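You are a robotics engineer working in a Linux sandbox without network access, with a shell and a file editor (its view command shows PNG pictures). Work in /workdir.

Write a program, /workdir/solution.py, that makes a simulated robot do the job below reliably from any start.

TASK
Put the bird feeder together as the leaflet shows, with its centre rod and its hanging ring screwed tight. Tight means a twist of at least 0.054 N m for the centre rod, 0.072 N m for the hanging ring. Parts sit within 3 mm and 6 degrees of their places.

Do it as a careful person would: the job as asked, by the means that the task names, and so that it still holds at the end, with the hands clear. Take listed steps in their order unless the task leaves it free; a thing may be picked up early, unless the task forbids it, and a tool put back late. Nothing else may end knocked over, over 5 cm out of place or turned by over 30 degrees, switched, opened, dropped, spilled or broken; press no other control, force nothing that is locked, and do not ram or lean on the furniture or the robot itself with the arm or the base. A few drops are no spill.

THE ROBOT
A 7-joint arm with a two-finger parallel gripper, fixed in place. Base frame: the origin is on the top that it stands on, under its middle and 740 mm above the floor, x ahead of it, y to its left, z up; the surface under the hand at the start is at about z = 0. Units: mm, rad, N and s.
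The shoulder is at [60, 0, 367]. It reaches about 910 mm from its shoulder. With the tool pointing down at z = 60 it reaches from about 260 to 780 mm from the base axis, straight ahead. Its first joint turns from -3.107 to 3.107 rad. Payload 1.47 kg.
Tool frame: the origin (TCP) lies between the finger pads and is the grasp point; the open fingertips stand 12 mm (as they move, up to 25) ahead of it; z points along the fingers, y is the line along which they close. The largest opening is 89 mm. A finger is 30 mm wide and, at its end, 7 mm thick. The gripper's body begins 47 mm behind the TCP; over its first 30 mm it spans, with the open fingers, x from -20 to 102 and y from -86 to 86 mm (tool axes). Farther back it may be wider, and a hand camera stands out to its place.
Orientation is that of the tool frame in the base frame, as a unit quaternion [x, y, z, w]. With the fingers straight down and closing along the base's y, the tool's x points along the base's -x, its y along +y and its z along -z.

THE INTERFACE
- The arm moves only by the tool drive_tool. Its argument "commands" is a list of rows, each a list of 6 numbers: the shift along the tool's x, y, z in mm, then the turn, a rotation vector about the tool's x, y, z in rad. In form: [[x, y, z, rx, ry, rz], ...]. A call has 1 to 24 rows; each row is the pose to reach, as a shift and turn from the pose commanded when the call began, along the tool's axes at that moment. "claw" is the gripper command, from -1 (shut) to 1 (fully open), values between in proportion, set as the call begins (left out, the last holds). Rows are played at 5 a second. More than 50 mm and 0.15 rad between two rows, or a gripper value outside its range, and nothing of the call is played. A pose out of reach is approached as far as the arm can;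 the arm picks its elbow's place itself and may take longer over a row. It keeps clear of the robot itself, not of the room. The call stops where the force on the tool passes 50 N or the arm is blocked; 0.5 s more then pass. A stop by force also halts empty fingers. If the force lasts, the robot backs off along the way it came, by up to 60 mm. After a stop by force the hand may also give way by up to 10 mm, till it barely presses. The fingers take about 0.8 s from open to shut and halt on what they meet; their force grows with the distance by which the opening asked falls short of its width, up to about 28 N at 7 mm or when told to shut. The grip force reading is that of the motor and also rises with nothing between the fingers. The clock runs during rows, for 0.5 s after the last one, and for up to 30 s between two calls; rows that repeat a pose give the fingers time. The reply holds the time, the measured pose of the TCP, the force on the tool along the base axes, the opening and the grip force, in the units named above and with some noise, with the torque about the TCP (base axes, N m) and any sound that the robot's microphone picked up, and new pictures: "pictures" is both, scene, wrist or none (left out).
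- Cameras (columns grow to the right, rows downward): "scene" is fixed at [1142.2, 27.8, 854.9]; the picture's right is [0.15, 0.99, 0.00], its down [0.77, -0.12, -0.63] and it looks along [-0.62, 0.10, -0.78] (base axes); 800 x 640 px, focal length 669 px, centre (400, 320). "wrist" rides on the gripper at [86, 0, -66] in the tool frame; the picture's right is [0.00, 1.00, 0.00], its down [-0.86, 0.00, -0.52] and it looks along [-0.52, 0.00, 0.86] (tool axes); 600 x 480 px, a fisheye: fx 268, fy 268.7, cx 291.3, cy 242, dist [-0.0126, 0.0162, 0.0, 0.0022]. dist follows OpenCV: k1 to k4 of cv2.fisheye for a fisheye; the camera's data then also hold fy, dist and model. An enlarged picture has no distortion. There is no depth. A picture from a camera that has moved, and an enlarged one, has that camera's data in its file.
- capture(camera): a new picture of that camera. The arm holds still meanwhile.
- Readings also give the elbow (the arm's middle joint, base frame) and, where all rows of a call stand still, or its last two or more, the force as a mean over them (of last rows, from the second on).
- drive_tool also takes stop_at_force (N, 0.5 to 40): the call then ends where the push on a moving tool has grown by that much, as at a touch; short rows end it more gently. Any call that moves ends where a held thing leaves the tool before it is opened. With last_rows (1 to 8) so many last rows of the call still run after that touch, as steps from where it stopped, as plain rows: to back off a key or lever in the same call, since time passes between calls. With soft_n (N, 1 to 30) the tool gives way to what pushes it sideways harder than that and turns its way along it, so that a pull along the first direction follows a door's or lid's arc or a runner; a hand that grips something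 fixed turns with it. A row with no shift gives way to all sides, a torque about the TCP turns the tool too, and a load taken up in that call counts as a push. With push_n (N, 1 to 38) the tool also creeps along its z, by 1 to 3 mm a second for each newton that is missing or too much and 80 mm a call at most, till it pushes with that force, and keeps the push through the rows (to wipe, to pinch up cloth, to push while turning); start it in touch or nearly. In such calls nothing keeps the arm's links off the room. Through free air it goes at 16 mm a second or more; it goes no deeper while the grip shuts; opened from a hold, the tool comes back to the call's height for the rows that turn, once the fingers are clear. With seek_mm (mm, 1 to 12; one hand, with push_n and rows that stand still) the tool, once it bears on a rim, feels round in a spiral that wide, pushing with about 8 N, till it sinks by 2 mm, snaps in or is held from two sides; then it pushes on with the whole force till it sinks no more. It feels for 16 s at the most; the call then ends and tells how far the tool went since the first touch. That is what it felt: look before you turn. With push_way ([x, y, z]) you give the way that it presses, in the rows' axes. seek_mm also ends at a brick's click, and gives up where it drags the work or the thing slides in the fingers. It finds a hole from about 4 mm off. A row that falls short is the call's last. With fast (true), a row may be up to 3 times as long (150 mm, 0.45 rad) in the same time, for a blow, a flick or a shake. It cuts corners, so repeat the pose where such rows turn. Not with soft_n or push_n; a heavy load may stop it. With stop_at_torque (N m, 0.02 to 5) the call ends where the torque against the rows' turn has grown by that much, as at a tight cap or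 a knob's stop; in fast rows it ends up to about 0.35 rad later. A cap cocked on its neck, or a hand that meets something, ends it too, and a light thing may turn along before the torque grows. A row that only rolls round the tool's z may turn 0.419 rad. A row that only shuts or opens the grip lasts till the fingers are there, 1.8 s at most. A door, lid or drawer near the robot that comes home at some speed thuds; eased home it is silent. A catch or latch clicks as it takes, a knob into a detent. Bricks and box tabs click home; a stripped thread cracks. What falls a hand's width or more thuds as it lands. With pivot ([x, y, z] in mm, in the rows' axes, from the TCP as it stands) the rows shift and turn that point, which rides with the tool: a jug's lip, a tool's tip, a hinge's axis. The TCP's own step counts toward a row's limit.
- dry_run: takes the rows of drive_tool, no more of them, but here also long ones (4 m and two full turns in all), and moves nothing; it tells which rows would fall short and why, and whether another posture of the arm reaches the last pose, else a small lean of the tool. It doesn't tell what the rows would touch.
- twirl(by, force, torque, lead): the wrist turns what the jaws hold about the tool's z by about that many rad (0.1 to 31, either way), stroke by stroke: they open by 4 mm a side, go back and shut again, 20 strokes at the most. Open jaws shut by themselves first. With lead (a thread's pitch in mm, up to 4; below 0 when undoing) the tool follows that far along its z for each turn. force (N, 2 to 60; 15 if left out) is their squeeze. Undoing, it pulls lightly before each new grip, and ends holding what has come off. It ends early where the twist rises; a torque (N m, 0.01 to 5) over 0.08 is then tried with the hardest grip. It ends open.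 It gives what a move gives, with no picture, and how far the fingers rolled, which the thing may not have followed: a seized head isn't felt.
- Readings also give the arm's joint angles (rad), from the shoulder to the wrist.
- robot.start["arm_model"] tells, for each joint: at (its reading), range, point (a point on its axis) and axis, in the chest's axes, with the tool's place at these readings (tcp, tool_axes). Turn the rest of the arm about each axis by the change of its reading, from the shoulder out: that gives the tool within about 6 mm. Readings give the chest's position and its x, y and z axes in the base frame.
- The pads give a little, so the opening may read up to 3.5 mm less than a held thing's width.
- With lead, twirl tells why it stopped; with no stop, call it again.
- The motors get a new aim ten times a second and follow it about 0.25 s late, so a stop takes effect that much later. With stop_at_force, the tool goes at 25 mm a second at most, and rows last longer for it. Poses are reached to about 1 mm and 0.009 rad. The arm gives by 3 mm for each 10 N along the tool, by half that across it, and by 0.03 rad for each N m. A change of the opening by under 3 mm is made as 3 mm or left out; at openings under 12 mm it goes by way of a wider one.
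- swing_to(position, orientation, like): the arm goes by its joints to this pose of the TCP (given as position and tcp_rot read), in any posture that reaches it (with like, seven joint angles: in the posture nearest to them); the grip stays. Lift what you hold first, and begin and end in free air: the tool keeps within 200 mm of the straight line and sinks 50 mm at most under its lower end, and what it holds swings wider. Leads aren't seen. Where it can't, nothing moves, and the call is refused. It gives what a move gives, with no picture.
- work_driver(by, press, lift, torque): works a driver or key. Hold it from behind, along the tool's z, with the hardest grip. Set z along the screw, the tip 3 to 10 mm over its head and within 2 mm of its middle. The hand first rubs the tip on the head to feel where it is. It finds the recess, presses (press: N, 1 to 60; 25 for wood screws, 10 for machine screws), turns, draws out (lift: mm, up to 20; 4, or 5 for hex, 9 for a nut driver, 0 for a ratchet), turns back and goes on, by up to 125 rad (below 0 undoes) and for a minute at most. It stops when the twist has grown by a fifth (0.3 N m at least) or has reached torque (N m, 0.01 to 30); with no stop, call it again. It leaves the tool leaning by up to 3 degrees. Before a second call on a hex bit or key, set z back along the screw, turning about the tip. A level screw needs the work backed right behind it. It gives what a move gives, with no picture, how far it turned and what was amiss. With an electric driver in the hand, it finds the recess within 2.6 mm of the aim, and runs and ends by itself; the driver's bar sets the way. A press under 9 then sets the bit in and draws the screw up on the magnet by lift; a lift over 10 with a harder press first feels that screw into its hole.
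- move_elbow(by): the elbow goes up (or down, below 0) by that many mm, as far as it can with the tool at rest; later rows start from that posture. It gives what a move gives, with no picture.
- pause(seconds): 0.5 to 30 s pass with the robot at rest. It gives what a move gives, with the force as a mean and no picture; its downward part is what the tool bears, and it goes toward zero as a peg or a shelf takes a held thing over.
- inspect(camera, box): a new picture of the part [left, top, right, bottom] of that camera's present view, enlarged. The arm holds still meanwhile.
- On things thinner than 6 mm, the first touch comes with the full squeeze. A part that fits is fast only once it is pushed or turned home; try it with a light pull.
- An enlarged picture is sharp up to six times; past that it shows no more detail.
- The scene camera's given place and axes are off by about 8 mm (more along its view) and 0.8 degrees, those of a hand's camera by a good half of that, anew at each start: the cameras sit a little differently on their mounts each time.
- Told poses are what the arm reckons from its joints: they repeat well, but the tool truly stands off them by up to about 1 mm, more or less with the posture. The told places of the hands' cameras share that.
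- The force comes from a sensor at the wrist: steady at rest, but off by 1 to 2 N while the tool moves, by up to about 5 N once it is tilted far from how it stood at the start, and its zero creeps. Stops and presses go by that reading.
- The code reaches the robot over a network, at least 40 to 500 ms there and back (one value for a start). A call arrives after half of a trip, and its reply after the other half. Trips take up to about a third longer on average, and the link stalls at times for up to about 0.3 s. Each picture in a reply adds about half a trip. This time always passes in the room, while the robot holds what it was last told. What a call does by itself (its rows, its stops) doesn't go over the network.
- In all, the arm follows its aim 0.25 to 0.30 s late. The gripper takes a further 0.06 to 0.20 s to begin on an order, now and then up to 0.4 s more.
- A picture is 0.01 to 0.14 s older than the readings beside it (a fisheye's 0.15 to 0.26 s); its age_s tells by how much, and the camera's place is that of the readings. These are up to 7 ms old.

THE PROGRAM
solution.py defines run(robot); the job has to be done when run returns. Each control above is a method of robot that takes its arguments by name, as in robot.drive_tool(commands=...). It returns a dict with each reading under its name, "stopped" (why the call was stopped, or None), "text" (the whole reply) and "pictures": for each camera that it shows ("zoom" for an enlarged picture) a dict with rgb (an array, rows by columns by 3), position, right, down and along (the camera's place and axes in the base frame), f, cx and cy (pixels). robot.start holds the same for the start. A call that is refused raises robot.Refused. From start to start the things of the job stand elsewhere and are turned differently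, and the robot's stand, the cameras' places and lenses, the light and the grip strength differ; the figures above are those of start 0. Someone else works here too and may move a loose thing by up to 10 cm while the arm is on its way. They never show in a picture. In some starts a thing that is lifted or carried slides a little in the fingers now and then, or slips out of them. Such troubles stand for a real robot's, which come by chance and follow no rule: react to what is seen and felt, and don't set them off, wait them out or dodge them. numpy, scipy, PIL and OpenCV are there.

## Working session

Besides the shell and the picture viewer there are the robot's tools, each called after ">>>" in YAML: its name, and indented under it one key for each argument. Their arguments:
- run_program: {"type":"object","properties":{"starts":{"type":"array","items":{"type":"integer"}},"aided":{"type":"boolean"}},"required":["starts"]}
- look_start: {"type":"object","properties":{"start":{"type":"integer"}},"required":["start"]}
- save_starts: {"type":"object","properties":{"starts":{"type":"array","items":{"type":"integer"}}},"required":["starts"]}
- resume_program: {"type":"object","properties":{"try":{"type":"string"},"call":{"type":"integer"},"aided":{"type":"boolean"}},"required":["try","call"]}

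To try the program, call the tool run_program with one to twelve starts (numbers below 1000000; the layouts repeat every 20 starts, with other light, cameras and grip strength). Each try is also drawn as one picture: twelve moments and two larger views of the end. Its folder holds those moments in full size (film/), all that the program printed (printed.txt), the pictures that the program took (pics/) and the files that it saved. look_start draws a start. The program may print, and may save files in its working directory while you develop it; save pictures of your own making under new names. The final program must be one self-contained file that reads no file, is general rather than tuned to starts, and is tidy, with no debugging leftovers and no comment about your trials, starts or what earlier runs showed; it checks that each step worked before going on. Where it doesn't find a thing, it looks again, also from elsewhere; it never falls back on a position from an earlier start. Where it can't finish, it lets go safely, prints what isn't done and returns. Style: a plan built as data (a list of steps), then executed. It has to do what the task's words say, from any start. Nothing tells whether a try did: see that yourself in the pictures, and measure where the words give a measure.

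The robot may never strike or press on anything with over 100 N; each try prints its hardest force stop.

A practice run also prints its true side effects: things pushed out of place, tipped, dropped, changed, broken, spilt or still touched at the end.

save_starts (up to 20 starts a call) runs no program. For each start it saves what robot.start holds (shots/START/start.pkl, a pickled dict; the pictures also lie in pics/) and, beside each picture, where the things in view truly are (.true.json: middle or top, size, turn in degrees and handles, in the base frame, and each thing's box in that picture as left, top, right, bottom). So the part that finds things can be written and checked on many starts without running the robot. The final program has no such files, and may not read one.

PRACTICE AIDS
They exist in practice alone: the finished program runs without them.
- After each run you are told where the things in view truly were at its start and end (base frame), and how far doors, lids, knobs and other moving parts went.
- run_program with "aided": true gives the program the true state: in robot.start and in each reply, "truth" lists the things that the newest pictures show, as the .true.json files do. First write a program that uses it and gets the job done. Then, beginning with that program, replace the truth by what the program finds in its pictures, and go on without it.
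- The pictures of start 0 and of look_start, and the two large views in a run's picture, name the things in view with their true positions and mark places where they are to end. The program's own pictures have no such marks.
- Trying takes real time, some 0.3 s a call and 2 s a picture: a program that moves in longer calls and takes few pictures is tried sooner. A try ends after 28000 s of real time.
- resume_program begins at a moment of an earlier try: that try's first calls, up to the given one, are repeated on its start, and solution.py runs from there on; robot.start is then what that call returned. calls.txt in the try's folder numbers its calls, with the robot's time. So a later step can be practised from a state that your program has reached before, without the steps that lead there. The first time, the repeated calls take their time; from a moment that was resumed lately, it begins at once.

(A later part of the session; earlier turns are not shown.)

```bash
cd /workdir; cat src/d_arm.py; cat dev/x1.py dev/hook.py; ls dev; cat dev/x2.py
```

```text
# ---------------------------------------------------------------- the arm

LINK_RADIUS = 58.0
LINE, SWING = "line", "swing"
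ROUGHLY_KNOWN = {"leaflet": 12.0, "stand": 1.5}
GUIDES = ("base", "rack", "tray")
FIXED = ("stand", "mast", "room")


class Joints:
    """The arm's model: where its tool and links stand at given joint angles."""

    def __init__(self, start):
        model = start["arm_model"]
        chest = pose(start["chest position"], np.array(start["chest axes"]).T)
        self.points = carry(chest, model["point"])
        self.axes = unit(np.array(model["axis"]) @ chest[:3, :3].T)
        self.tool = chest @ pose(model["tcp"], np.array(model["tool_axes"]).T)
        self.at = np.array(model["at"])
        self.low, self.high = np.array(model["range"]).T + [[0.08], [-0.08]]

    def forward(self, angles):
        """The tool's pose, and a point and the direction of each joint's axis."""
        rotation, shift, points, axes = np.eye(3), np.zeros(3), [], []
        for point, axis, angle in zip(self.points, self.axes, angles - self.at):
            points.append(rotation @ point + shift)
            axes.append(rotation @ axis)
            rotation = rotation @ turn(axis * angle)
            shift = points[-1] - rotation @ point
        return pose(shift, rotation) @ self.tool, np.array(points), np.array(axes)

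    def bearing(self, point):
        return np.arctan2(*(point - self.points[0])[1::-1])

    def wrist_turn(self, tool):
        """About how far the last joint stands from its middle at a tool pose."""
        level = turn(np.cross(tool[:3, 2], -UP)) @ tool[:3, :3]
        return wrap(self.bearing(carry(tool, (0, 0, -200))) - heading(level))

    def solve(self, tool):
        """Joint angles for a tool pose with the elbow and the forearm about upright, or None."""
        angles = np.array([self.bearing(carry(tool, (0, 0, -200))), 0, 0, 2.1, 0, 1.1, self.wrist_turn(tool)])
        upright = np.diag([0, 0, 0.02, 0, 0.012, 0, 0])
        for _ in range(25):
            now, points, axes = self.forward(angles)
            miss = np.r_[(tool - now)[:3, 3] / 300, cv2.Rodrigues(tool[:3, :3] @ now[:3, :3].T)[0][:, 0]]
            slopes = np.r_[np.cross(axes, now[:3, 3] - points).T / 300, axes.T, upright]
            step = np.linalg.solve(slopes.T @ slopes + 1e-4 * np.eye(7), slopes.T @ np.r_[miss, -upright @ angles])
            if norm(miss) < 3e-3 and norm(step) < 0.03:
                return angles
            angles = np.clip(angles + step * min(1.0, 0.5 / norm(step)), self.low, self.high)
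        return None

    def strain(self, angles):
        """How awkward a posture is: near a joint's end, stretched out at elbow or wrist, or twisted."""
        room = np.minimum(angles - self.low, self.high - angles)
        stretch = max(0.75 - angles[3], 0) + max(0.35 - abs(angles[5]), 0)
        return np.maximum(0.45 - room, 0).sum() + stretch + 0.1 * (angles[2] ** 2 + angles[4] ** 2)

    def links(self, angles):
        """Points along the middle of the arm, from the shoulder to the hand; elbow and wrist bulge to one side."""
        tool, points, axes = self.forward(angles)
        chain = [points[1], points[2], points[3], points[3] - 70 * axes[3], points[5] - 170 * axes[4],
                 points[5] - 50 * axes[5], points[5] + 15 * axes[5], carry(tool, (0, 0, -245)), carry(tool, (0, 0, -170))]
        return np.vstack([along(a, b, 30) for a, b in zip(chain, chain[1:])])


def between(start, goal, share):
    """The pose at a share of the straight way from start to goal."""
    return start @ pose(share * carry(inv(start), goal[:3, 3]), share * turn_of(inv(start) @ goal))


def distance(a, b):
    """How unlike two poses are, with a turn counted 100 mm out from its axis."""
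    return apart(a, b) + 100 * norm(turn_of(inv(a) @ b))


def backed(tool, length):
    return tool @ pose((0, 0, -length))


class Arm:
    """Moves the arm, works the fingers and takes pictures.

    held is the part in the fingers, in the tool's frame; grasp is the opening at which they hold it.
    """

    def __init__(self, robot):
        self.robot = robot
        self.joints = Joints(robot.start)
        self.held = self.grasp = self.scene = None
        self.read(robot.start)
        self.mount = inv(self.tool) @ told_pose(robot.start["pictures"]["wrist"])
        self.lens = View(robot.start["pictures"]["wrist"])
        self.tint = self.lens.tint

    def read(self, reply, way=()):
        """Takes in a reply. Rows count from the commanded pose, the aim: it is kept track of along their way."""
        self.tool = pose(reply["position"], Rotation.from_quat(reply["tcp_rot"]).as_matrix())
        if reply["stopped"]:
            way = [between(a, b, share) for a, b in zip(way, way[1:]) for share in np.linspace(0, 1, 21)]
            way = sorted(way, key=lambda at: -distance(at, self.tool))
        close = way and distance(way[-1], self.tool) < 6
        self.aim = between(way[-1], self.tool, 0.15) if close else self.tool
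        self.angles = np.array(reply["joint angles"])
        self.opening = reply["finger_gap"]
        self.force, self.moment = np.array(reply["ft_force"]), np.array(reply["moment"])
        self.stopped = reply["stopped"]
        if self.held and self.opening < 1.2:
            self.held, place = None, self.load.centre
            raise Trouble("the part slipped out of the fingers", place)
        if self.held and self.opening < self.grasp - 2.5:
            fingers, load = Body(hand_shape(round(self.opening + 2)), self.tool), self.load
            slides = (slide for slide in range(40) if gap_between(fingers, Body(load.shape, raised(load.pose, -slide)), 1) > 0)
            self.hold(load.shape, raised(load.pose, -next(slides, 0)))
            raise Trouble("the part has slid in the fingers")
        return reply

    def hold(self, shape, place):
        """Notes that the fingers hold a part, which is now at a pose."""
        self.held, self.grasp = Body(shape, inv(self.tool) @ place), self.opening

    @property
    def hand(self):
        return Body(hand_shape(round(self.opening)), self.tool)

    @property
    def load(self):
        """The part in the fingers, where it is now."""
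        return Body(self.held.shape, self.tool @ self.held.pose)

    def drive(self, rows, **options):
        rows = [[float(value) for value in row] for row in rows]
        way = [self.aim] + [self.aim @ pose(row[:3], row[3:]) for row in rows]
        return self.read(self.robot.drive_tool(commands=rows, **options), way)

    def line(self, goal, stride=35.0, rest=1, **options):
        """Goes straight to a pose; tells whether it got there without a stop."""
        while True:
            change = inv(self.aim) @ goal
            row = np.r_[change[:3, 3], turn_of(change)]
            count = int(max(norm(row[:3]) / stride, norm(row[3:]) / 0.13)) + 1
            shares = np.minimum(np.arange(1, count + rest + 1) / count, 1)[:24]
            self.drive(np.outer(shares, row), **options)
            if self.stopped or shares[-1] == 1:
                return not self.stopped

    def path(self, poses, **options):
        changes = [inv(self.aim) @ at for at in poses]
        self.drive([np.r_[change[:3, 3], turn_of(change)] for change in changes], **options)

    def roll(self, angle, position, stride, **options):
        """Turns the tool about its own z at a position close by, and rests."""
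        count = int(abs(angle) / stride) + 1
        shares = np.minimum(np.arange(count + 3) / count, 1)
        self.drive([np.r_[carry(inv(self.aim), position), 0, 0, share * angle] for share in shares], **options)

    def rest(self):
        """Lets the arm come to rest, so that its readings hold for a picture."""
        self.drive([np.zeros(6)])

    def swing(self, goal, angles):
        orientation = Rotation.from_matrix(goal[:3, :3]).as_quat()
        self.read(self.robot.swing_to(position=goal[:3, 3].tolist(), orientation=orientation.tolist(), like=angles.tolist()), [goal])

    def lift_elbow(self):
        self.read(self.robot.move_elbow(by=250))

    def fingers(self, opening):
        self.drive([np.zeros(6)] * 2, claw=float(np.clip(2 * opening / WIDEST - 1, -1, 1)))

    def enlarge(self, camera, lens, local, margin):
        """A camera's picture, enlarged around some points that are given in its own frame."""
        pixels = lens.pixels(local)
        half = np.clip(np.ptp(pixels, axis=0).max() / 2 + margin * lens.focal[0] / norm(local.mean(0)), 30, 190)
        middle = np.clip((pixels.min(0) + pixels.max(0)) / 2, half, lens.size - half)
        box = np.r_[middle - half, middle + half].astype(int).tolist()
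        return self.robot.inspect(camera=camera, box=box)["pictures"]["zoom"]

    def view(self, picture):
        """A picture that the hand camera has just taken."""
        return View(picture, self.tool, self.mount, [Body(hand_shape(round(self.opening), False), self.tool)], self.tint)

    def look(self, points, margin):
        """The hand camera's view of some points."""
        return self.view(self.enlarge("wrist", self.lens, carry(inv(self.tool @ self.mount), points), margin))

    def watch(self, points, margin):
        """The fixed camera's view of some points."""
        view = View(self.enlarge("scene", self.scene, carry(inv(self.scene.pose), points), margin), covers=[self.hand])
        view.pose = self.scene.pose
        return view


class Space:
    """What stands on the table, and the ways that keep clear of it."""

    def __init__(self, arm):
        self.arm, self.joints = arm, arm.joints
        self.things = {name: Body(SHAPES[name], np.eye(4)) for name in ("stand", "mast")}

    def others(self, *names):
        return [body for name, body in self.things.items() if name not in names]

    def bearer(self, point):
        """The name of the base or the tray that lies under a point, if any."""
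        low = (point * (1, 1, 0) + 2 * UP)[None]
        return next((name for name in GUIDES if self.things[name].distance(low)[0] < 0), None)

    def floor_at(self, point):
        bearer = self.bearer(point)
        return SHAPES[bearer].floor if bearer else 0.0

    def move(self, guide, place):
        """Notes a new place of the base or a tray, and so of all that stands on it."""
        change = level(place) @ inv(self.things[guide].pose)
        for body in [body for body in self.others("leaflet", *FIXED) if self.bearer(body.centre) == guide]:
            body.pose = change @ body.pose

    def clear(self, body, margin, skip=()):
        """Whether a body keeps a margin from the table and the things, and more from the leaflet."""
        if body.vertices[:, 2].min() < min(margin, 10):
            return False
        for name, other in self.things.items():
            need = margin + ROUGHLY_KNOWN.get(name, 0)
            if name not in skip and gap_between(body, other, need) < need:
                return False
        return True

    def vacant(self, kind, place, name):
        """Whether no part, the named one aside, is in the way of one of that kind at a pose."""
        body = Body(SHAPES[kind], place)
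        return all(gap_between(body, other, 0) > -1.5 and other.distance(carry(place, body.shape.core)).min() > -0.5
                   for other in self.others(name, *GUIDES))

    def steady(self, name, body):
        """Whether a loose part could rest as it is, with its middle over the points at which something bears it."""
        points = carry(body.pose, np.vstack([solid.points for solid in body.shape.solids]))
        gaps = np.min([points[:, 2], *(other.distance(points) for other in self.others(name, "leaflet"))], 0)
        feet = points[gaps < np.clip(gaps.min(), 0, 3) + 4] - body.centre
        return (feet @ around(UP, 16).T > -3).any(0).all()

    def links_clear(self, angles, margin):
        links, need = self.joints.links(angles), LINK_RADIUS + margin
        near = [body for body in self.others("stand") if norm(links - body.centre, axis=1).min() < body.shape.radius + need]
        return min([links[:, 2].min()] + [body.distance(links).min() for body in near]) > need

    def hand_clear(self, tool, opening, margin):
        """Whether the hand and its load are clear of everything at a pose."""
        held = self.arm.held
        bodies = [Body(hand_shape(round(opening)), tool)] + ([Body(held.shape, tool @ held.pose)] if held else [])
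        return all(self.clear(body, margin) for body in bodies)

    def free(self, tool, angles, opening, margin):
        return self.links_clear(angles, min(margin, 15)) and self.hand_clear(tool, opening, margin)

    def leg(self, start, angles, goal, refused):
        """How the arm can go from one pose to another: (manner, goal, its angles), or None.

        refused holds the poses that the robot would not swing to.
        """
        ends = self.joints.solve(goal)
        if ends is None:
            return None
        sliding = apart(start, goal) < 270 and norm(turn_of(inv(start) @ goal)) < 0.15
        straight = abs(ends - angles).max() < (1.8 if sliding else 0.7) and (sliding or abs(angles[2]) < 0.35)
        if not straight and any(distance(goal, other) < 1 for other in refused):
            return None
        length = max(apart(start, goal), 200 * abs(ends - angles).max())
        for share in np.linspace(0, 1, int(length / 18) + 2)[1:]:
            now = angles + share * (ends - angles)
            tool = between(start, goal, share) if straight else self.joints.forward(now)[0]
            margin = np.clip(0.25 * length * min(share, 1 - share), 3, 12 if straight else 30)
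            if not self.free(tool, now, self.arm.opening, margin):
                return None
        return LINE if straight else SWING, goal, ends

    def route(self, goal, refused):
        """The lowest and most direct way to a pose that is clear, as a list of legs, or None."""
        start, known = self.arm.tool, {}

        def exits(tool):
            lifts = [(h, raised(tool, h)) for h in (0, 50, 110, 180, 260)]
            return lifts + [(h + 30, backed(tool, h)) for h in (70, 150) if tool[2, 2] > -0.98]

        middles = [(0, None)] + [(cost + 150, tool) for cost, tool in self.waypoints(start, goal)]
        ways = itertools.product(enumerate(exits(start)), enumerate(middles), enumerate(exits(goal)))
        for way in sorted(ways, key=lambda way: sum(cost for _, (cost, _) in way)):
            stops = [((k, index), tool) for k, (index, (_, tool)) in enumerate(way) if index] + [("goal", goal)]
            legs, name, tool, angles = [], "start", start, self.arm.angles
            for next_name, next_tool in stops:
                if (name, next_name) not in known:
                    known[name, next_name] = self.leg(tool, angles, next_tool, refused)
                if known[name, next_name] is None:
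                    break
                legs.append(known[name, next_name])
                name, (_, tool, angles) = next_name, legs[-1]
            else:
                return legs
        return None

    def waypoints(self, start, goal):
        """Poses high over the middle of the work, with the hand pointing down."""
        middle = self.things["base"].centre if "base" in self.things else start[:3, 3]
        bearing = self.joints.bearing(middle)
        yaw = bearing - (self.joints.wrist_turn(start) + self.joints.wrist_turn(goal)) / 2
        place = self.joints.points[0][:2] + 420 * np.array([np.cos(bearing), np.sin(bearing)])
        return [(z - 350, pose((*place, z), pointing_down(yaw))) for z in (350, 430, 520)]

    def rise(self):
        """Takes the hand higher, where more ways are open."""
        arm = self.arm
        way = [raised(arm.tool, height) for height in range(10, 90, 10)]
        if arm.tool[2, 3] > 350 or not all(self.hand_clear(tool, arm.opening, 3) for tool in way):
            raise Trouble("there is no clear way for the arm")
        arm.line(way[-1], 5, stop_at_force=10)

    def travel(self, goal):
        """Goes through free air to a pose; where the robot refuses a swing, it takes a way without that one."""
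        arm, refused = self.arm, []
        if abs(arm.angles[2]) > 0.35 and not self.links_clear(arm.angles, 15):
            arm.lift_elbow()
        for _ in range(8):
            legs = self.route(goal, refused)
            if legs is None:
                self.rise()
                continue
            try:
                for manner, tool, angles in legs:
                    if manner == SWING:
                        arm.swing(tool, angles)
                    else:
                        arm.line(tool, 45)
                    if arm.stopped or apart(arm.tool, tool) > 8:
                        raise Trouble(f"the arm stopped on its way: {arm.stopped}")
                return
            except arm.robot.Refused:
                dbg("swing refused", xyz(tool), angles)
                refused.append(tool)
        raise Trouble("none of the ways that were tried led there")

def _save(job, tag):
    _pk.dump(dict(things={n: b.pose for n, b in job.things.items()}, mount=job.arm.mount, tint=job.arm.tint, feeder=job.sight.feeder, call=_CALLS[0] + _STATE.get('call0', 0),
                  wrist={k: v for k, v in _LOG[0]['pic'].items()}, scene=job.arm.scene.pose, scene_pic=_STATE['scene_pic']), open('state_%s.pkl' % tag.replace(' ', ''), 'wb'))
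    print('==', tag, 'call', _CALLS[0] + _STATE.get('call0', 0), 'real %.0f' % (_time.time() - _T0))
_T0 = _time.time()
def dev_main(robot):
    if RESUME:
        st = _pk.load(open(RESUME, 'rb')); robot.start.setdefault('pictures', {})['wrist'] = st['wrist']; _STATE['call0'] = st['call']
    job = Job(robot)
    if RESUME:
        job.things.update({n: Body(SHAPES[kind_of(n)], p) for n, p in st['things'].items()}); job.arm.mount = st['mount']; job.arm.tint = st['tint']; job.sight.feeder[:] = st['feeder']; _STATE['scene_pic'] = st['scene_pic']; job.arm.scene = View(st['scene_pic']); job.arm.scene.pose = st['scene']
    else:
        job.survey(); _STATE['scene_pic'] = _LOG[job.arm.scene.index]['pic']; _save(job, 'survey')
    for step in PLAN:
        if LAST == 'survey': return
        if step.name not in job.sight.feeder:
            job.fit(step); _save(job, step.name)
            if step.name == LAST: return
    print('review', job.sight.review())


# ======== development hooks (not part of the final program)
import pickle as _pk, time as _time, traceback as _tb, sys as _sys
np.set_printoptions(precision=2, suppress=True, linewidth=220)
_LOG = []; _CALLS = [0]; _STATE = {}
def xyz(T): return np.r_[T[:3, 3], np.degrees(heading(T)), np.degrees(lean(T))].round(2)
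class _Robot:
    def __init__(s, r): s.r = r; s.start = r.start; s.Refused = r.Refused; s.f = open('calls.log', 'w')
    def __getattr__(s, name):
        def call(**k):
            t = _time.time(); a = getattr(s.r, name)(**k); _CALLS[0] += 1
            if a.get('truth'): _STATE['truth'] = a['truth']
            kk = {x: y for x, y in k.items() if x not in ('commands', 'like', 'orientation')}
            extra = [l for l in a['text'].split('\n') if l.split(':')[0] not in ('time', 'position', 'tcp_rot', 'ft_force', 'moment', 'finger_gap', 'grasp_force', 'joint angles', 'elbow', 'chest position', 'chest axes', "joints allow a turn about the tool's z of")] if name not in ('inspect', 'capture') else ''
            if name in ('inspect', 'capture'): print(_CALLS[0], name, kk, 'pic', len(_LOG), file=s.f, flush=True)
            else: print(_CALLS[0], name, kk, len(k.get('commands', ())), np.array(k['commands'][-1]) if 'commands' in k else '', '->', a.get('time'), a.get('position'), 'f', a.get('ft_force'), 'm', a.get('moment'), 'gap', a.get('finger_gap'), 'q', np.array(a.get('joint angles', [])), extra, '%.1fs' % (_time.time() - t), file=s.f, flush=True)
            return a
        return call
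_view_init = View.__init__
def _init(self, picture, tool=None, mount=None, *a, **k):
    _view_init(self, picture, tool, mount, *a, **k)
    arm = _STATE.get('arm'); space = _STATE.get('space')
    self.index = len(_LOG)
    _LOG.append(dict(pic=picture, tint=self.tint, tool=tool, mount=mount, call=_CALLS[0], opening=arm and arm.opening, truth=_STATE.get('truth'),
                     held=arm and arm.held and (_kind(arm.held), arm.held.pose.copy()),
                     things=space and {n: b.pose.copy() for n, b in space.things.items()}, at=arm and arm.tool, scene=arm and arm.scene and arm.scene.pose))
    with open('log.stream', 'ab') as f: _pk.dump(_LOG[-1], f)
    if len(_LOG) > 8: _LOG[-1] = None
View.__init__ = _init
def _kind(body): return [k for k, v in SHAPES.items() if v is body.shape][0]
_space_init = Space.__init__
def _sinit(self, arm): _space_init(self, arm); _STATE.update(arm=arm, space=self)
Space.__init__ = _sinit
_DBG = open('dbg.log', 'w')
def dbg(*a): _print('#%d' % (_CALLS[0] + _STATE.get('call0', 0)), 'p%d' % (len(_LOG) - 1), *a, file=_DBG, flush=True)
_print = print
def print(*a, **k):
    _print(*a, **k)
    if not k: dbg('!!', *a)
_run = run
def run(robot):
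    t = _time.time()
    try:
        (dev_main if 'dev_main' in globals() else _run)(_Robot(robot))
    except Exception:
        _tb.print_exc(file=_sys.stdout); _tb.print_exc(file=_DBG); _DBG.flush()
    finally:
        sp = _STATE.get('space')
        _pk.dump(dict(things=sp and {n: b.pose for n, b in sp.things.items()}, mount=sp and sp.arm.mount), open('log.pkl', 'wb'))
        print('calls', _CALLS[0], 'pictures', len(_LOG), 'real %.0f s' % (_time.time() - t), 'cpu %.0f s' % _time.process_time(), 'MB %.0f' % (__import__('resource').getrusage(0).ru_maxrss / 1e3))
cal0.pkl
cal1.py
e1.py
e2.py
e3.py
e4.py
e5.py
ed.py
hook.py
l1post.pkl
lib0.py
m1.py
m2.py
m3.py
m4.py
m5.py
meas.py
mont.py
s1.py
s2.py
t1.py
t10.py
t11.py
t12.py
t13.py
t14.py
t15.py
t16.py
t17.py
t18.py
t19.py
t2.py
t20.py
t21.py
t22.py
t23.py
t24.py
t25.py
t26.py
t27.py
t28.py
t29.py
t3.py
t30.py
t31.py
t32.py
t33.py
t34.py
t35.py
t36.py
t37.py
t38.py
t39.py
t4.py
t40.py
t41.py
t42.py
t43.py
t44.py
t45.py
t46.py
t47.py
t48.py
t49.py
t5.py
t50.py
t51.py
t52.py
t53.py
t54.py
t6.py
t60.py
t61.py
t62.py
t63.py
t64.py
t65.py
t7.py
t70.py
t71.py
t72.py
t73.py
t74.py
t8.py
t80.py
t81.py
t82.py
t83.py
t84.py
t85.py
t86.py
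t87.py
t88.py
t89.py
t9.py
t90.py
tools.py
v.py
x1.py
x2.py

# sabotage: the first pane is let go beside its holder, so that it topples
_pick = Job.pick
def _sab(self, step):
    _pick(self, step)
    if step.name == "pane 1" and self.arm.held and not _STATE.get('dropped'):
        _STATE['dropped'] = True; arm = self.arm
        side = 1 if int(abs(self.things['base'].pose[0, 3])) % 2 else -1
        arm.line(shifted(arm.tool, side * 9 * self.things['rack'].pose[:3, 1]), 5)
        place = arm.load.centre; arm.held = None; dbg("SABOTAGE", side)
        arm.fingers(45); arm.line(backed(arm.tool, 60), 8)
        raise Trouble("dropped on purpose", place)
Job.pick = _sab
_reach = Job.reach
def _deep(self, name, grip):
    if kind_of(name) == "pane" and grip.width > 70:
        grip = replace(grip, tool=inv(self.things[name].pose) @ raised(self.things[name].pose @ grip.tool, -1.2))
    _reach(self, name, grip)
Job.reach = _deep
ATTEMPTS = 16
```

```bash
cd /workdir/runs/034_start185; ls; cat printed.txt | head -60; grep -v -E "above|merits|loose" dbg.log | sed -n '/plan pane 1/,$p' | head -90 | cut -c1-200
```

```text
calls.log
calls.txt
dbg.log
film
film.png
log.pkl
log.stream
pics
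printed.txt
solution.py
state_cone.pkl
state_post1.pkl
state_post2.pkl
state_post3.pkl
state_post4.pkl
state_rod1.pkl
state_survey.pkl
== survey call 26 real 258
== rod 1 call 101 real 477
== cone call 127 real 589
== post 1 call 147 real 648
== post 2 call 167 real 716
== post 3 call 188 real 789
== post 4 call 210 real 864
pane 1: the part slipped out of the fingers
pane 1: the part is not where it was seen
pane 1: the fingers did not close on the part
pane 1: the fingers did not close on the part
pane 1: the fingers did not close on the part
pane 1: the fingers did not close on the part
pane 1: the fingers did not close on the part
pane 1: the fingers did not close on the part
pane 1: the fingers did not close on the part
pane 1: the fingers did not close on the part
pane 1: the fingers did not close on the part
pane 1: the fingers did not close on the part
pane 1: the fingers did not close on the part
pane 1: the fingers did not close on the part
pane 1: the fingers did not close on the part
pane 1: the fingers did not close on the part
pane 1: the fingers did not close on the part
pane 1: the fingers did not close on the part
pane 1: the fingers did not close on the part
pane 1: the fingers did not close on the part
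Traceback (most recent call last):
  File "solution.py", line 2277, in run
    (dev_main if 'dev_main' in globals() else _run)(_Robot(robot))
    ~~~~~~~~~~~~~~~~~~~~~~~~~~~~~~~~~~~~~~~~~~~~~~~^^^^^^^^^^^^^^^
  File "solution.py", line 2301, in dev_main
    job.fit(step); _save(job, step.name)
    ~~~~~~~^^^^^^
  File "solution.py", line 2205, in fit
    raise Trouble(f"the {name} could not be fitted")
<run_path>.Trouble: the pane 1 could not be fitted
calls 481 pictures 114 real 2471 s cpu 595 s MB 429
#210 p49 plan pane 1 base grip 6 [737.18 295.71  94.8   45.55]
#215 p51 follow rack 0.82 [-0.18  0.85  0.88  0.03]
#218 p51 gap 2.9 [ 0.3  1.4 -1.6]
#223 p53 follow base 0.89 [-0.51  0.37 -0.08  0.07]
#224 p54 side view 0.95 [0.06 1.05 1.04] [3.29 7.54 3.86]
#224 p54 load 0.96 [-0.65 -0.2   0.6 ] [ 0.1  -0.34  0.18] ['1.00/104', '0.94/126']
#228 p54 lower [0.41 1.   3.62] [ 0.2  1.4 -1.6]
#233 p56 follow base 0.95 [0.02 0.33 0.02 0.12]
#233 p56 plan pane 1 final grip 3 [455.9   36.14 114.01  38.24]
#238 p58 follow base 0.84 [-0.27  0.39  0.32 -0.02]
#241 p58 gap 2.9 [ 1.5 -1.7 -1. ]
#242 p58 !! pane 1: the part slipped out of the fingers
#249 p60 follow base 0.77 [ 0.24 -0.8  -0.09 -0.06]
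#249 p60 spot pane 1 0.43 [313.75 106.96   5.7  -45.37  90.93]
#255 p62 follow base 0.80 [0.45 0.17 0.1  0.02]
#255 p62 spot pane 1 0.43 [313.75 106.96   5.7  -45.37  90.93]
#261 p64 follow tray 0.86 [ 0.05  0.87 -0.09  0.01]
#261 p64 spot pane 1 0.52 [ 469.33 -154.85   14.78  -43.88  102.53]
#267 p66 follow rack 0.79 [ 0.12 -0.27  1.04  0.08]
#267 p66 spot pane 1 0.52 [ 469.33 -154.85   14.78  -43.88  102.53]
#276 p69 study pane 1 0.34 [ 419.9  -228.14   12.8   -33.74  105.45] [ 444.03 -198.07    2.15] True
#276 p69 study pane 1 0.32 [ 417.45 -219.34    5.51  -44.14   84.1 ] [ 445.38 -191.01    9.62] True
#276 p69 study pane 1 0.21 [ 440.15 -240.61   29.08  157.17  103.73] [ 458.22 -206.21   19.59] False
#276 p69 study pane 1 0.34 [ 461.04 -178.73   -4.11  -34.87   76.84] [ 436.22 -208.74    4.99] True
#276 p69 study pane 1 0.54 [ 472.26 -214.49    0.     46.81    0.  ] [ 472.26 -214.49   40.  ] True
#276 p69 study pane 1 0.26 [ 462.77 -187.42    0.     93.87    0.  ] [ 462.77 -187.42   40.  ] True
#276 p69 study pane 1 0.35 [ 473.54 -162.29    5.35  135.54   89.95] [ 445.52 -190.84    5.39] True
#276 p69 study pane 1 0.32 [ 410.6  -213.03   25.3   -44.4    89.32] [ 438.28 -184.16   25.78] False
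#276 p69 study pane 1 0.33 [ 416.39 -220.48    2.18  -44.45   83.55] [ 444.33 -192.21    6.68] True
#276 p69 study pane 1 0.35 [ 419.74 -225.66   10.24  143.24  101.65] [ 444.96 -195.68    2.16] True
#276 p69 study pane 1 0.36 [ 407.9  -238.71   12.8   -37.5   100.84] [ 433.33 -208.76    5.28] True
#276 p69 study pane 1 0.36 [ 409.43 -236.41   12.69  -38.26   99.92] [ 435.12 -206.54    5.8 ] True
#276 p69 !! pane 1: the part is not where it was seen
#282 p71 follow tray 1.00 [-1.97 -3.22  0.89 -0.01]
#282 p71 spot pane 1 0.48 [ 472.51 -162.34   11.33  135.98   94.91]
#288 p73 follow tray 0.96 [ 2.23  2.5   0.01 -0.07]
#288 p73 spot pane 1 0.48 [ 472.51 -162.34   11.33  135.98   94.91]
#294 p75 follow base 0.76 [ 0.02  0.03 -0.03 -0.03]
#294 p75 spot pane 1 0.64 [744.78 305.68   4.01  45.83   1.35]
#300 p77 follow rack 0.78 [-0.77  0.3   0.86 -0.03]
#300 p77 spot pane 1 0.64 [744.78 305.68   4.01  45.83   1.35]
#300 p77 plan pane 1 base grip 6 [737.81 295.43  94.78  45.34]
#305 p79 follow rack 0.83 [ 0.29 -0.51  0.94 -0.14]
#308 p79 gap 0.0 [ 0.   1.5 -1.9]
#311 p79 !! pane 1: the fingers did not close on the part
#311 p79 plan pane 1 base grip 0 [742.06 299.96  92.62  44.13]
#315 p81 follow rack 0.86 [ 0.36 -0.17  0.8   0.12]
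#318 p81 gap 0.0 [-0.6  2.1 -2.7]
#321 p81 !! pane 1: the fingers did not close on the part
#321 p81 plan pane 1 base grip 6 [737.74 294.61  94.12  44.59]
#325 p83 follow rack 0.84 [ 0.03  0.15  0.89 -0.01]
#328 p83 gap 0.0 [ 0.   1.6 -1.9]
#331 p83 !! pane 1: the fingers did not close on the part
#331 p83 plan pane 1 base grip 0 [742.74 298.83  91.9   43.67]
#335 p85 follow rack 0.86 [-0.02  0.1   0.55 -0.08]
#338 p85 gap 0.0 [-0.5  1.9 -2.5]
#341 p85 !! pane 1: the fingers did not close on the part
#341 p85 plan pane 1 base grip 6 [739.06 293.92  93.65  44.05]
#345 p87 follow rack 0.82 [-0.5   0.1   0.88  0.03]
#348 p87 gap 0.0 [ 0.   1.4 -1.7]
#351 p87 !! pane 1: the fingers did not close on the part
#351 p87 plan pane 1 base grip 0 [743.7  298.2   91.41  42.92]
#355 p89 follow rack 0.84 [ 0.83 -0.39  0.62  0.04]
#358 p89 gap 0.0 [-0.5  2.1 -2.5]
#361 p89 !! pane 1: the fingers did not close on the part
#361 p89 plan pane 1 base grip 6 [740.2  292.7   93.09  43.92]
#365 p91 follow rack 0.81 [-0.24  0.13  0.71 -0.01]
#368 p91 gap 0.0 [ 0.2  1.4 -1.7]
#371 p91 !! pane 1: the fingers did not close on the part
#371 p91 plan pane 1 base grip 0 [745.22 296.9   90.85  42.37]
#375 p93 follow rack 0.85 [ 0.32 -0.24  0.59  0.13]
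#378 p93 gap 0.0 [-0.4  1.8 -2.5]
#381 p93 !! pane 1: the fingers did not close on the part
#381 p93 plan pane 1 base grip 6 [741.26 292.08  92.59  43.6 ]
#385 p95 follow rack 0.81 [-0.34  0.58  0.59 -0.1 ]
#388 p95 gap 0.0 [ 0.4  1.4 -1.5]
#391 p95 !! pane 1: the fingers did not close on the part
#391 p95 plan pane 1 base grip 0 [745.76 296.62  90.42  41.93]
#395 p97 follow rack 0.84 [ 0.32 -0.49  0.69  0.01]
#398 p97 gap 0.0 [-0.3  1.7 -2.3]
#401 p97 !! pane 1: the fingers did not close on the part
#401 p97 plan pane 1 base grip 6 [742.17 291.67  92.26  43.43]
#405 p99 follow rack 0.81 [-0.04  0.28  0.69  0.08]
#408 p99 gap 0.0 [ 0.1  1.3 -1.6]
#411 p99 !! pane 1: the fingers did not close on the part
#411 p99 plan pane 1 base grip 0 [746.49 296.33  90.13  42.07]
#415 p101 follow rack 0.85 [-0.21 -0.02  0.86 -0.08]
#418 p101 gap 0.0 [-0.5  1.9 -2.2]
#421 p101 !! pane 1: the fingers did not close on the part
#421 p101 plan pane 1 base grip 6 [742.25 291.68  92.03  43.14]
```

```bash
cd /workdir; cat /tmp/e1.py | head -20; cat dev/t16.py; cat dev/t19.py
```

```text
import sys; sys.path.insert(0,'/workdir/dev')
def sub(f,a,b):
    p='/workdir/src/'+f; s=open(p).read(); assert s.count(a)==1,(f,a,s.count(a)); open(p,'w').write(s.replace(a,b))
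sub('d_arm.py','''        """Goes through free air to a pose; where the robot refuses a swing, it tries another way."""
        if abs(self.arm.angles[2]) > 0.35 and not self.links_clear(self.arm.angles, 15):
            self.arm.lift_elbow()
        for refusals in range(4):
            legs = next(itertools.islice(self.routes(goal), 3 * refusals, None), None)
            if legs is None:
                break
            try:
                for manner, tool, angles in legs:
                    self.arm.swing(tool, angles) if manner == SWING else self.arm.line(tool, 45)
                    if self.arm.stopped or apart(self.arm.tool, tool) > 8:
                        raise Trouble(f"the arm stopped on its way: {self.arm.stopped}")
                return
            except self.arm.robot.Refused:
                dbg("swing refused", xyz(tool), angles)
                continue
        raise Trouble("there is no clear way for the arm")
from t12 import *
def upto(job,name):
    for step in PLAN:
        if step.name==name: return step
        job.things[step.name].pose=job.things['base'].pose@step.seat
def relabel(job):
    b=job.things['base'].pose; out=job.arm.joints.bearing(b[:3,3]); job.things['base'].pose=b@spin(min(QUARTERS,key=lambda side:abs(wrap(heading(b)+side-out))))
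if __name__=='__main__':
  for run in ('017_start1','017_start5'):
    job=state(run,'survey'); relabel(job)
    if run[-1]=='1': job.things['post 3']=Body(SHAPES['post'],pickle.load(open('l1post.pkl','rb')))
    for step in PLAN:
        p=job.things[step.name].pose.copy(); r=solve(job,step); print(run[-1],step.name,r)
        if r[-1][0]!='F':
            job.things[step.name].pose=p; report(job,step.name); report(job,step.name,job.things['base'].pose@step.seat,(step.mouth-step.seat[2,3]+20)*UP)
            job.things[step.name].pose=job.things['base'].pose@step.seat
from t16 import *
# Monte-Carlo of displaced parts
run=sys.argv[1]; rng=np.random.default_rng(int(sys.argv[2])); names=sys.argv[3].split(','); N=int(sys.argv[4])
for name in names:
  kind=kind_of(name)
  for tilt in KINDS[kind].tilts:
    out=[]
    for n in range(N):
        job=state(run,'survey'); relabel(job)
        for k,H in HOLDERS.items():
            for j,h in enumerate(H,1): job.things[f'{k} {j}']=Body(SHAPES[k],job.things['rack'].pose@h)
        home=job.things[name].centre
        for _ in range(3000):
            p=home*(1,1,0)+np.r_[rng.uniform(-120,120,2),0]; b=resting(kind,rad(tilt),rng.uniform(0,6.28),p+job.space.floor_at(p)*UP)
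            loc=carry(inv(job.things['rack'].pose),b.vertices)
            if loc[:,1].min()>-80 and job.space.clear(Body(b.shape,raised(b.pose,4)),3.5,[name]): break
        else: out.append('noplace'); continue
        step=upto(job,name); job.things[name]=b; c=b.centre; t=time.time(); r=solve(job,step)
        ok=r[-1][0] not in 'NL'
        out.append(('%d'%len(r) if ok else 'X%s(%.0f,%.0f,%.0f)'%('L'*(r[-1][0]=='L'),c[0],c[1],np.degrees(heading(b.pose))))+('[%.0fs]'%(time.time()-t) if time.time()-t>20 else ''))
    print(run[-1],name,tilt,*out,flush=True)
```

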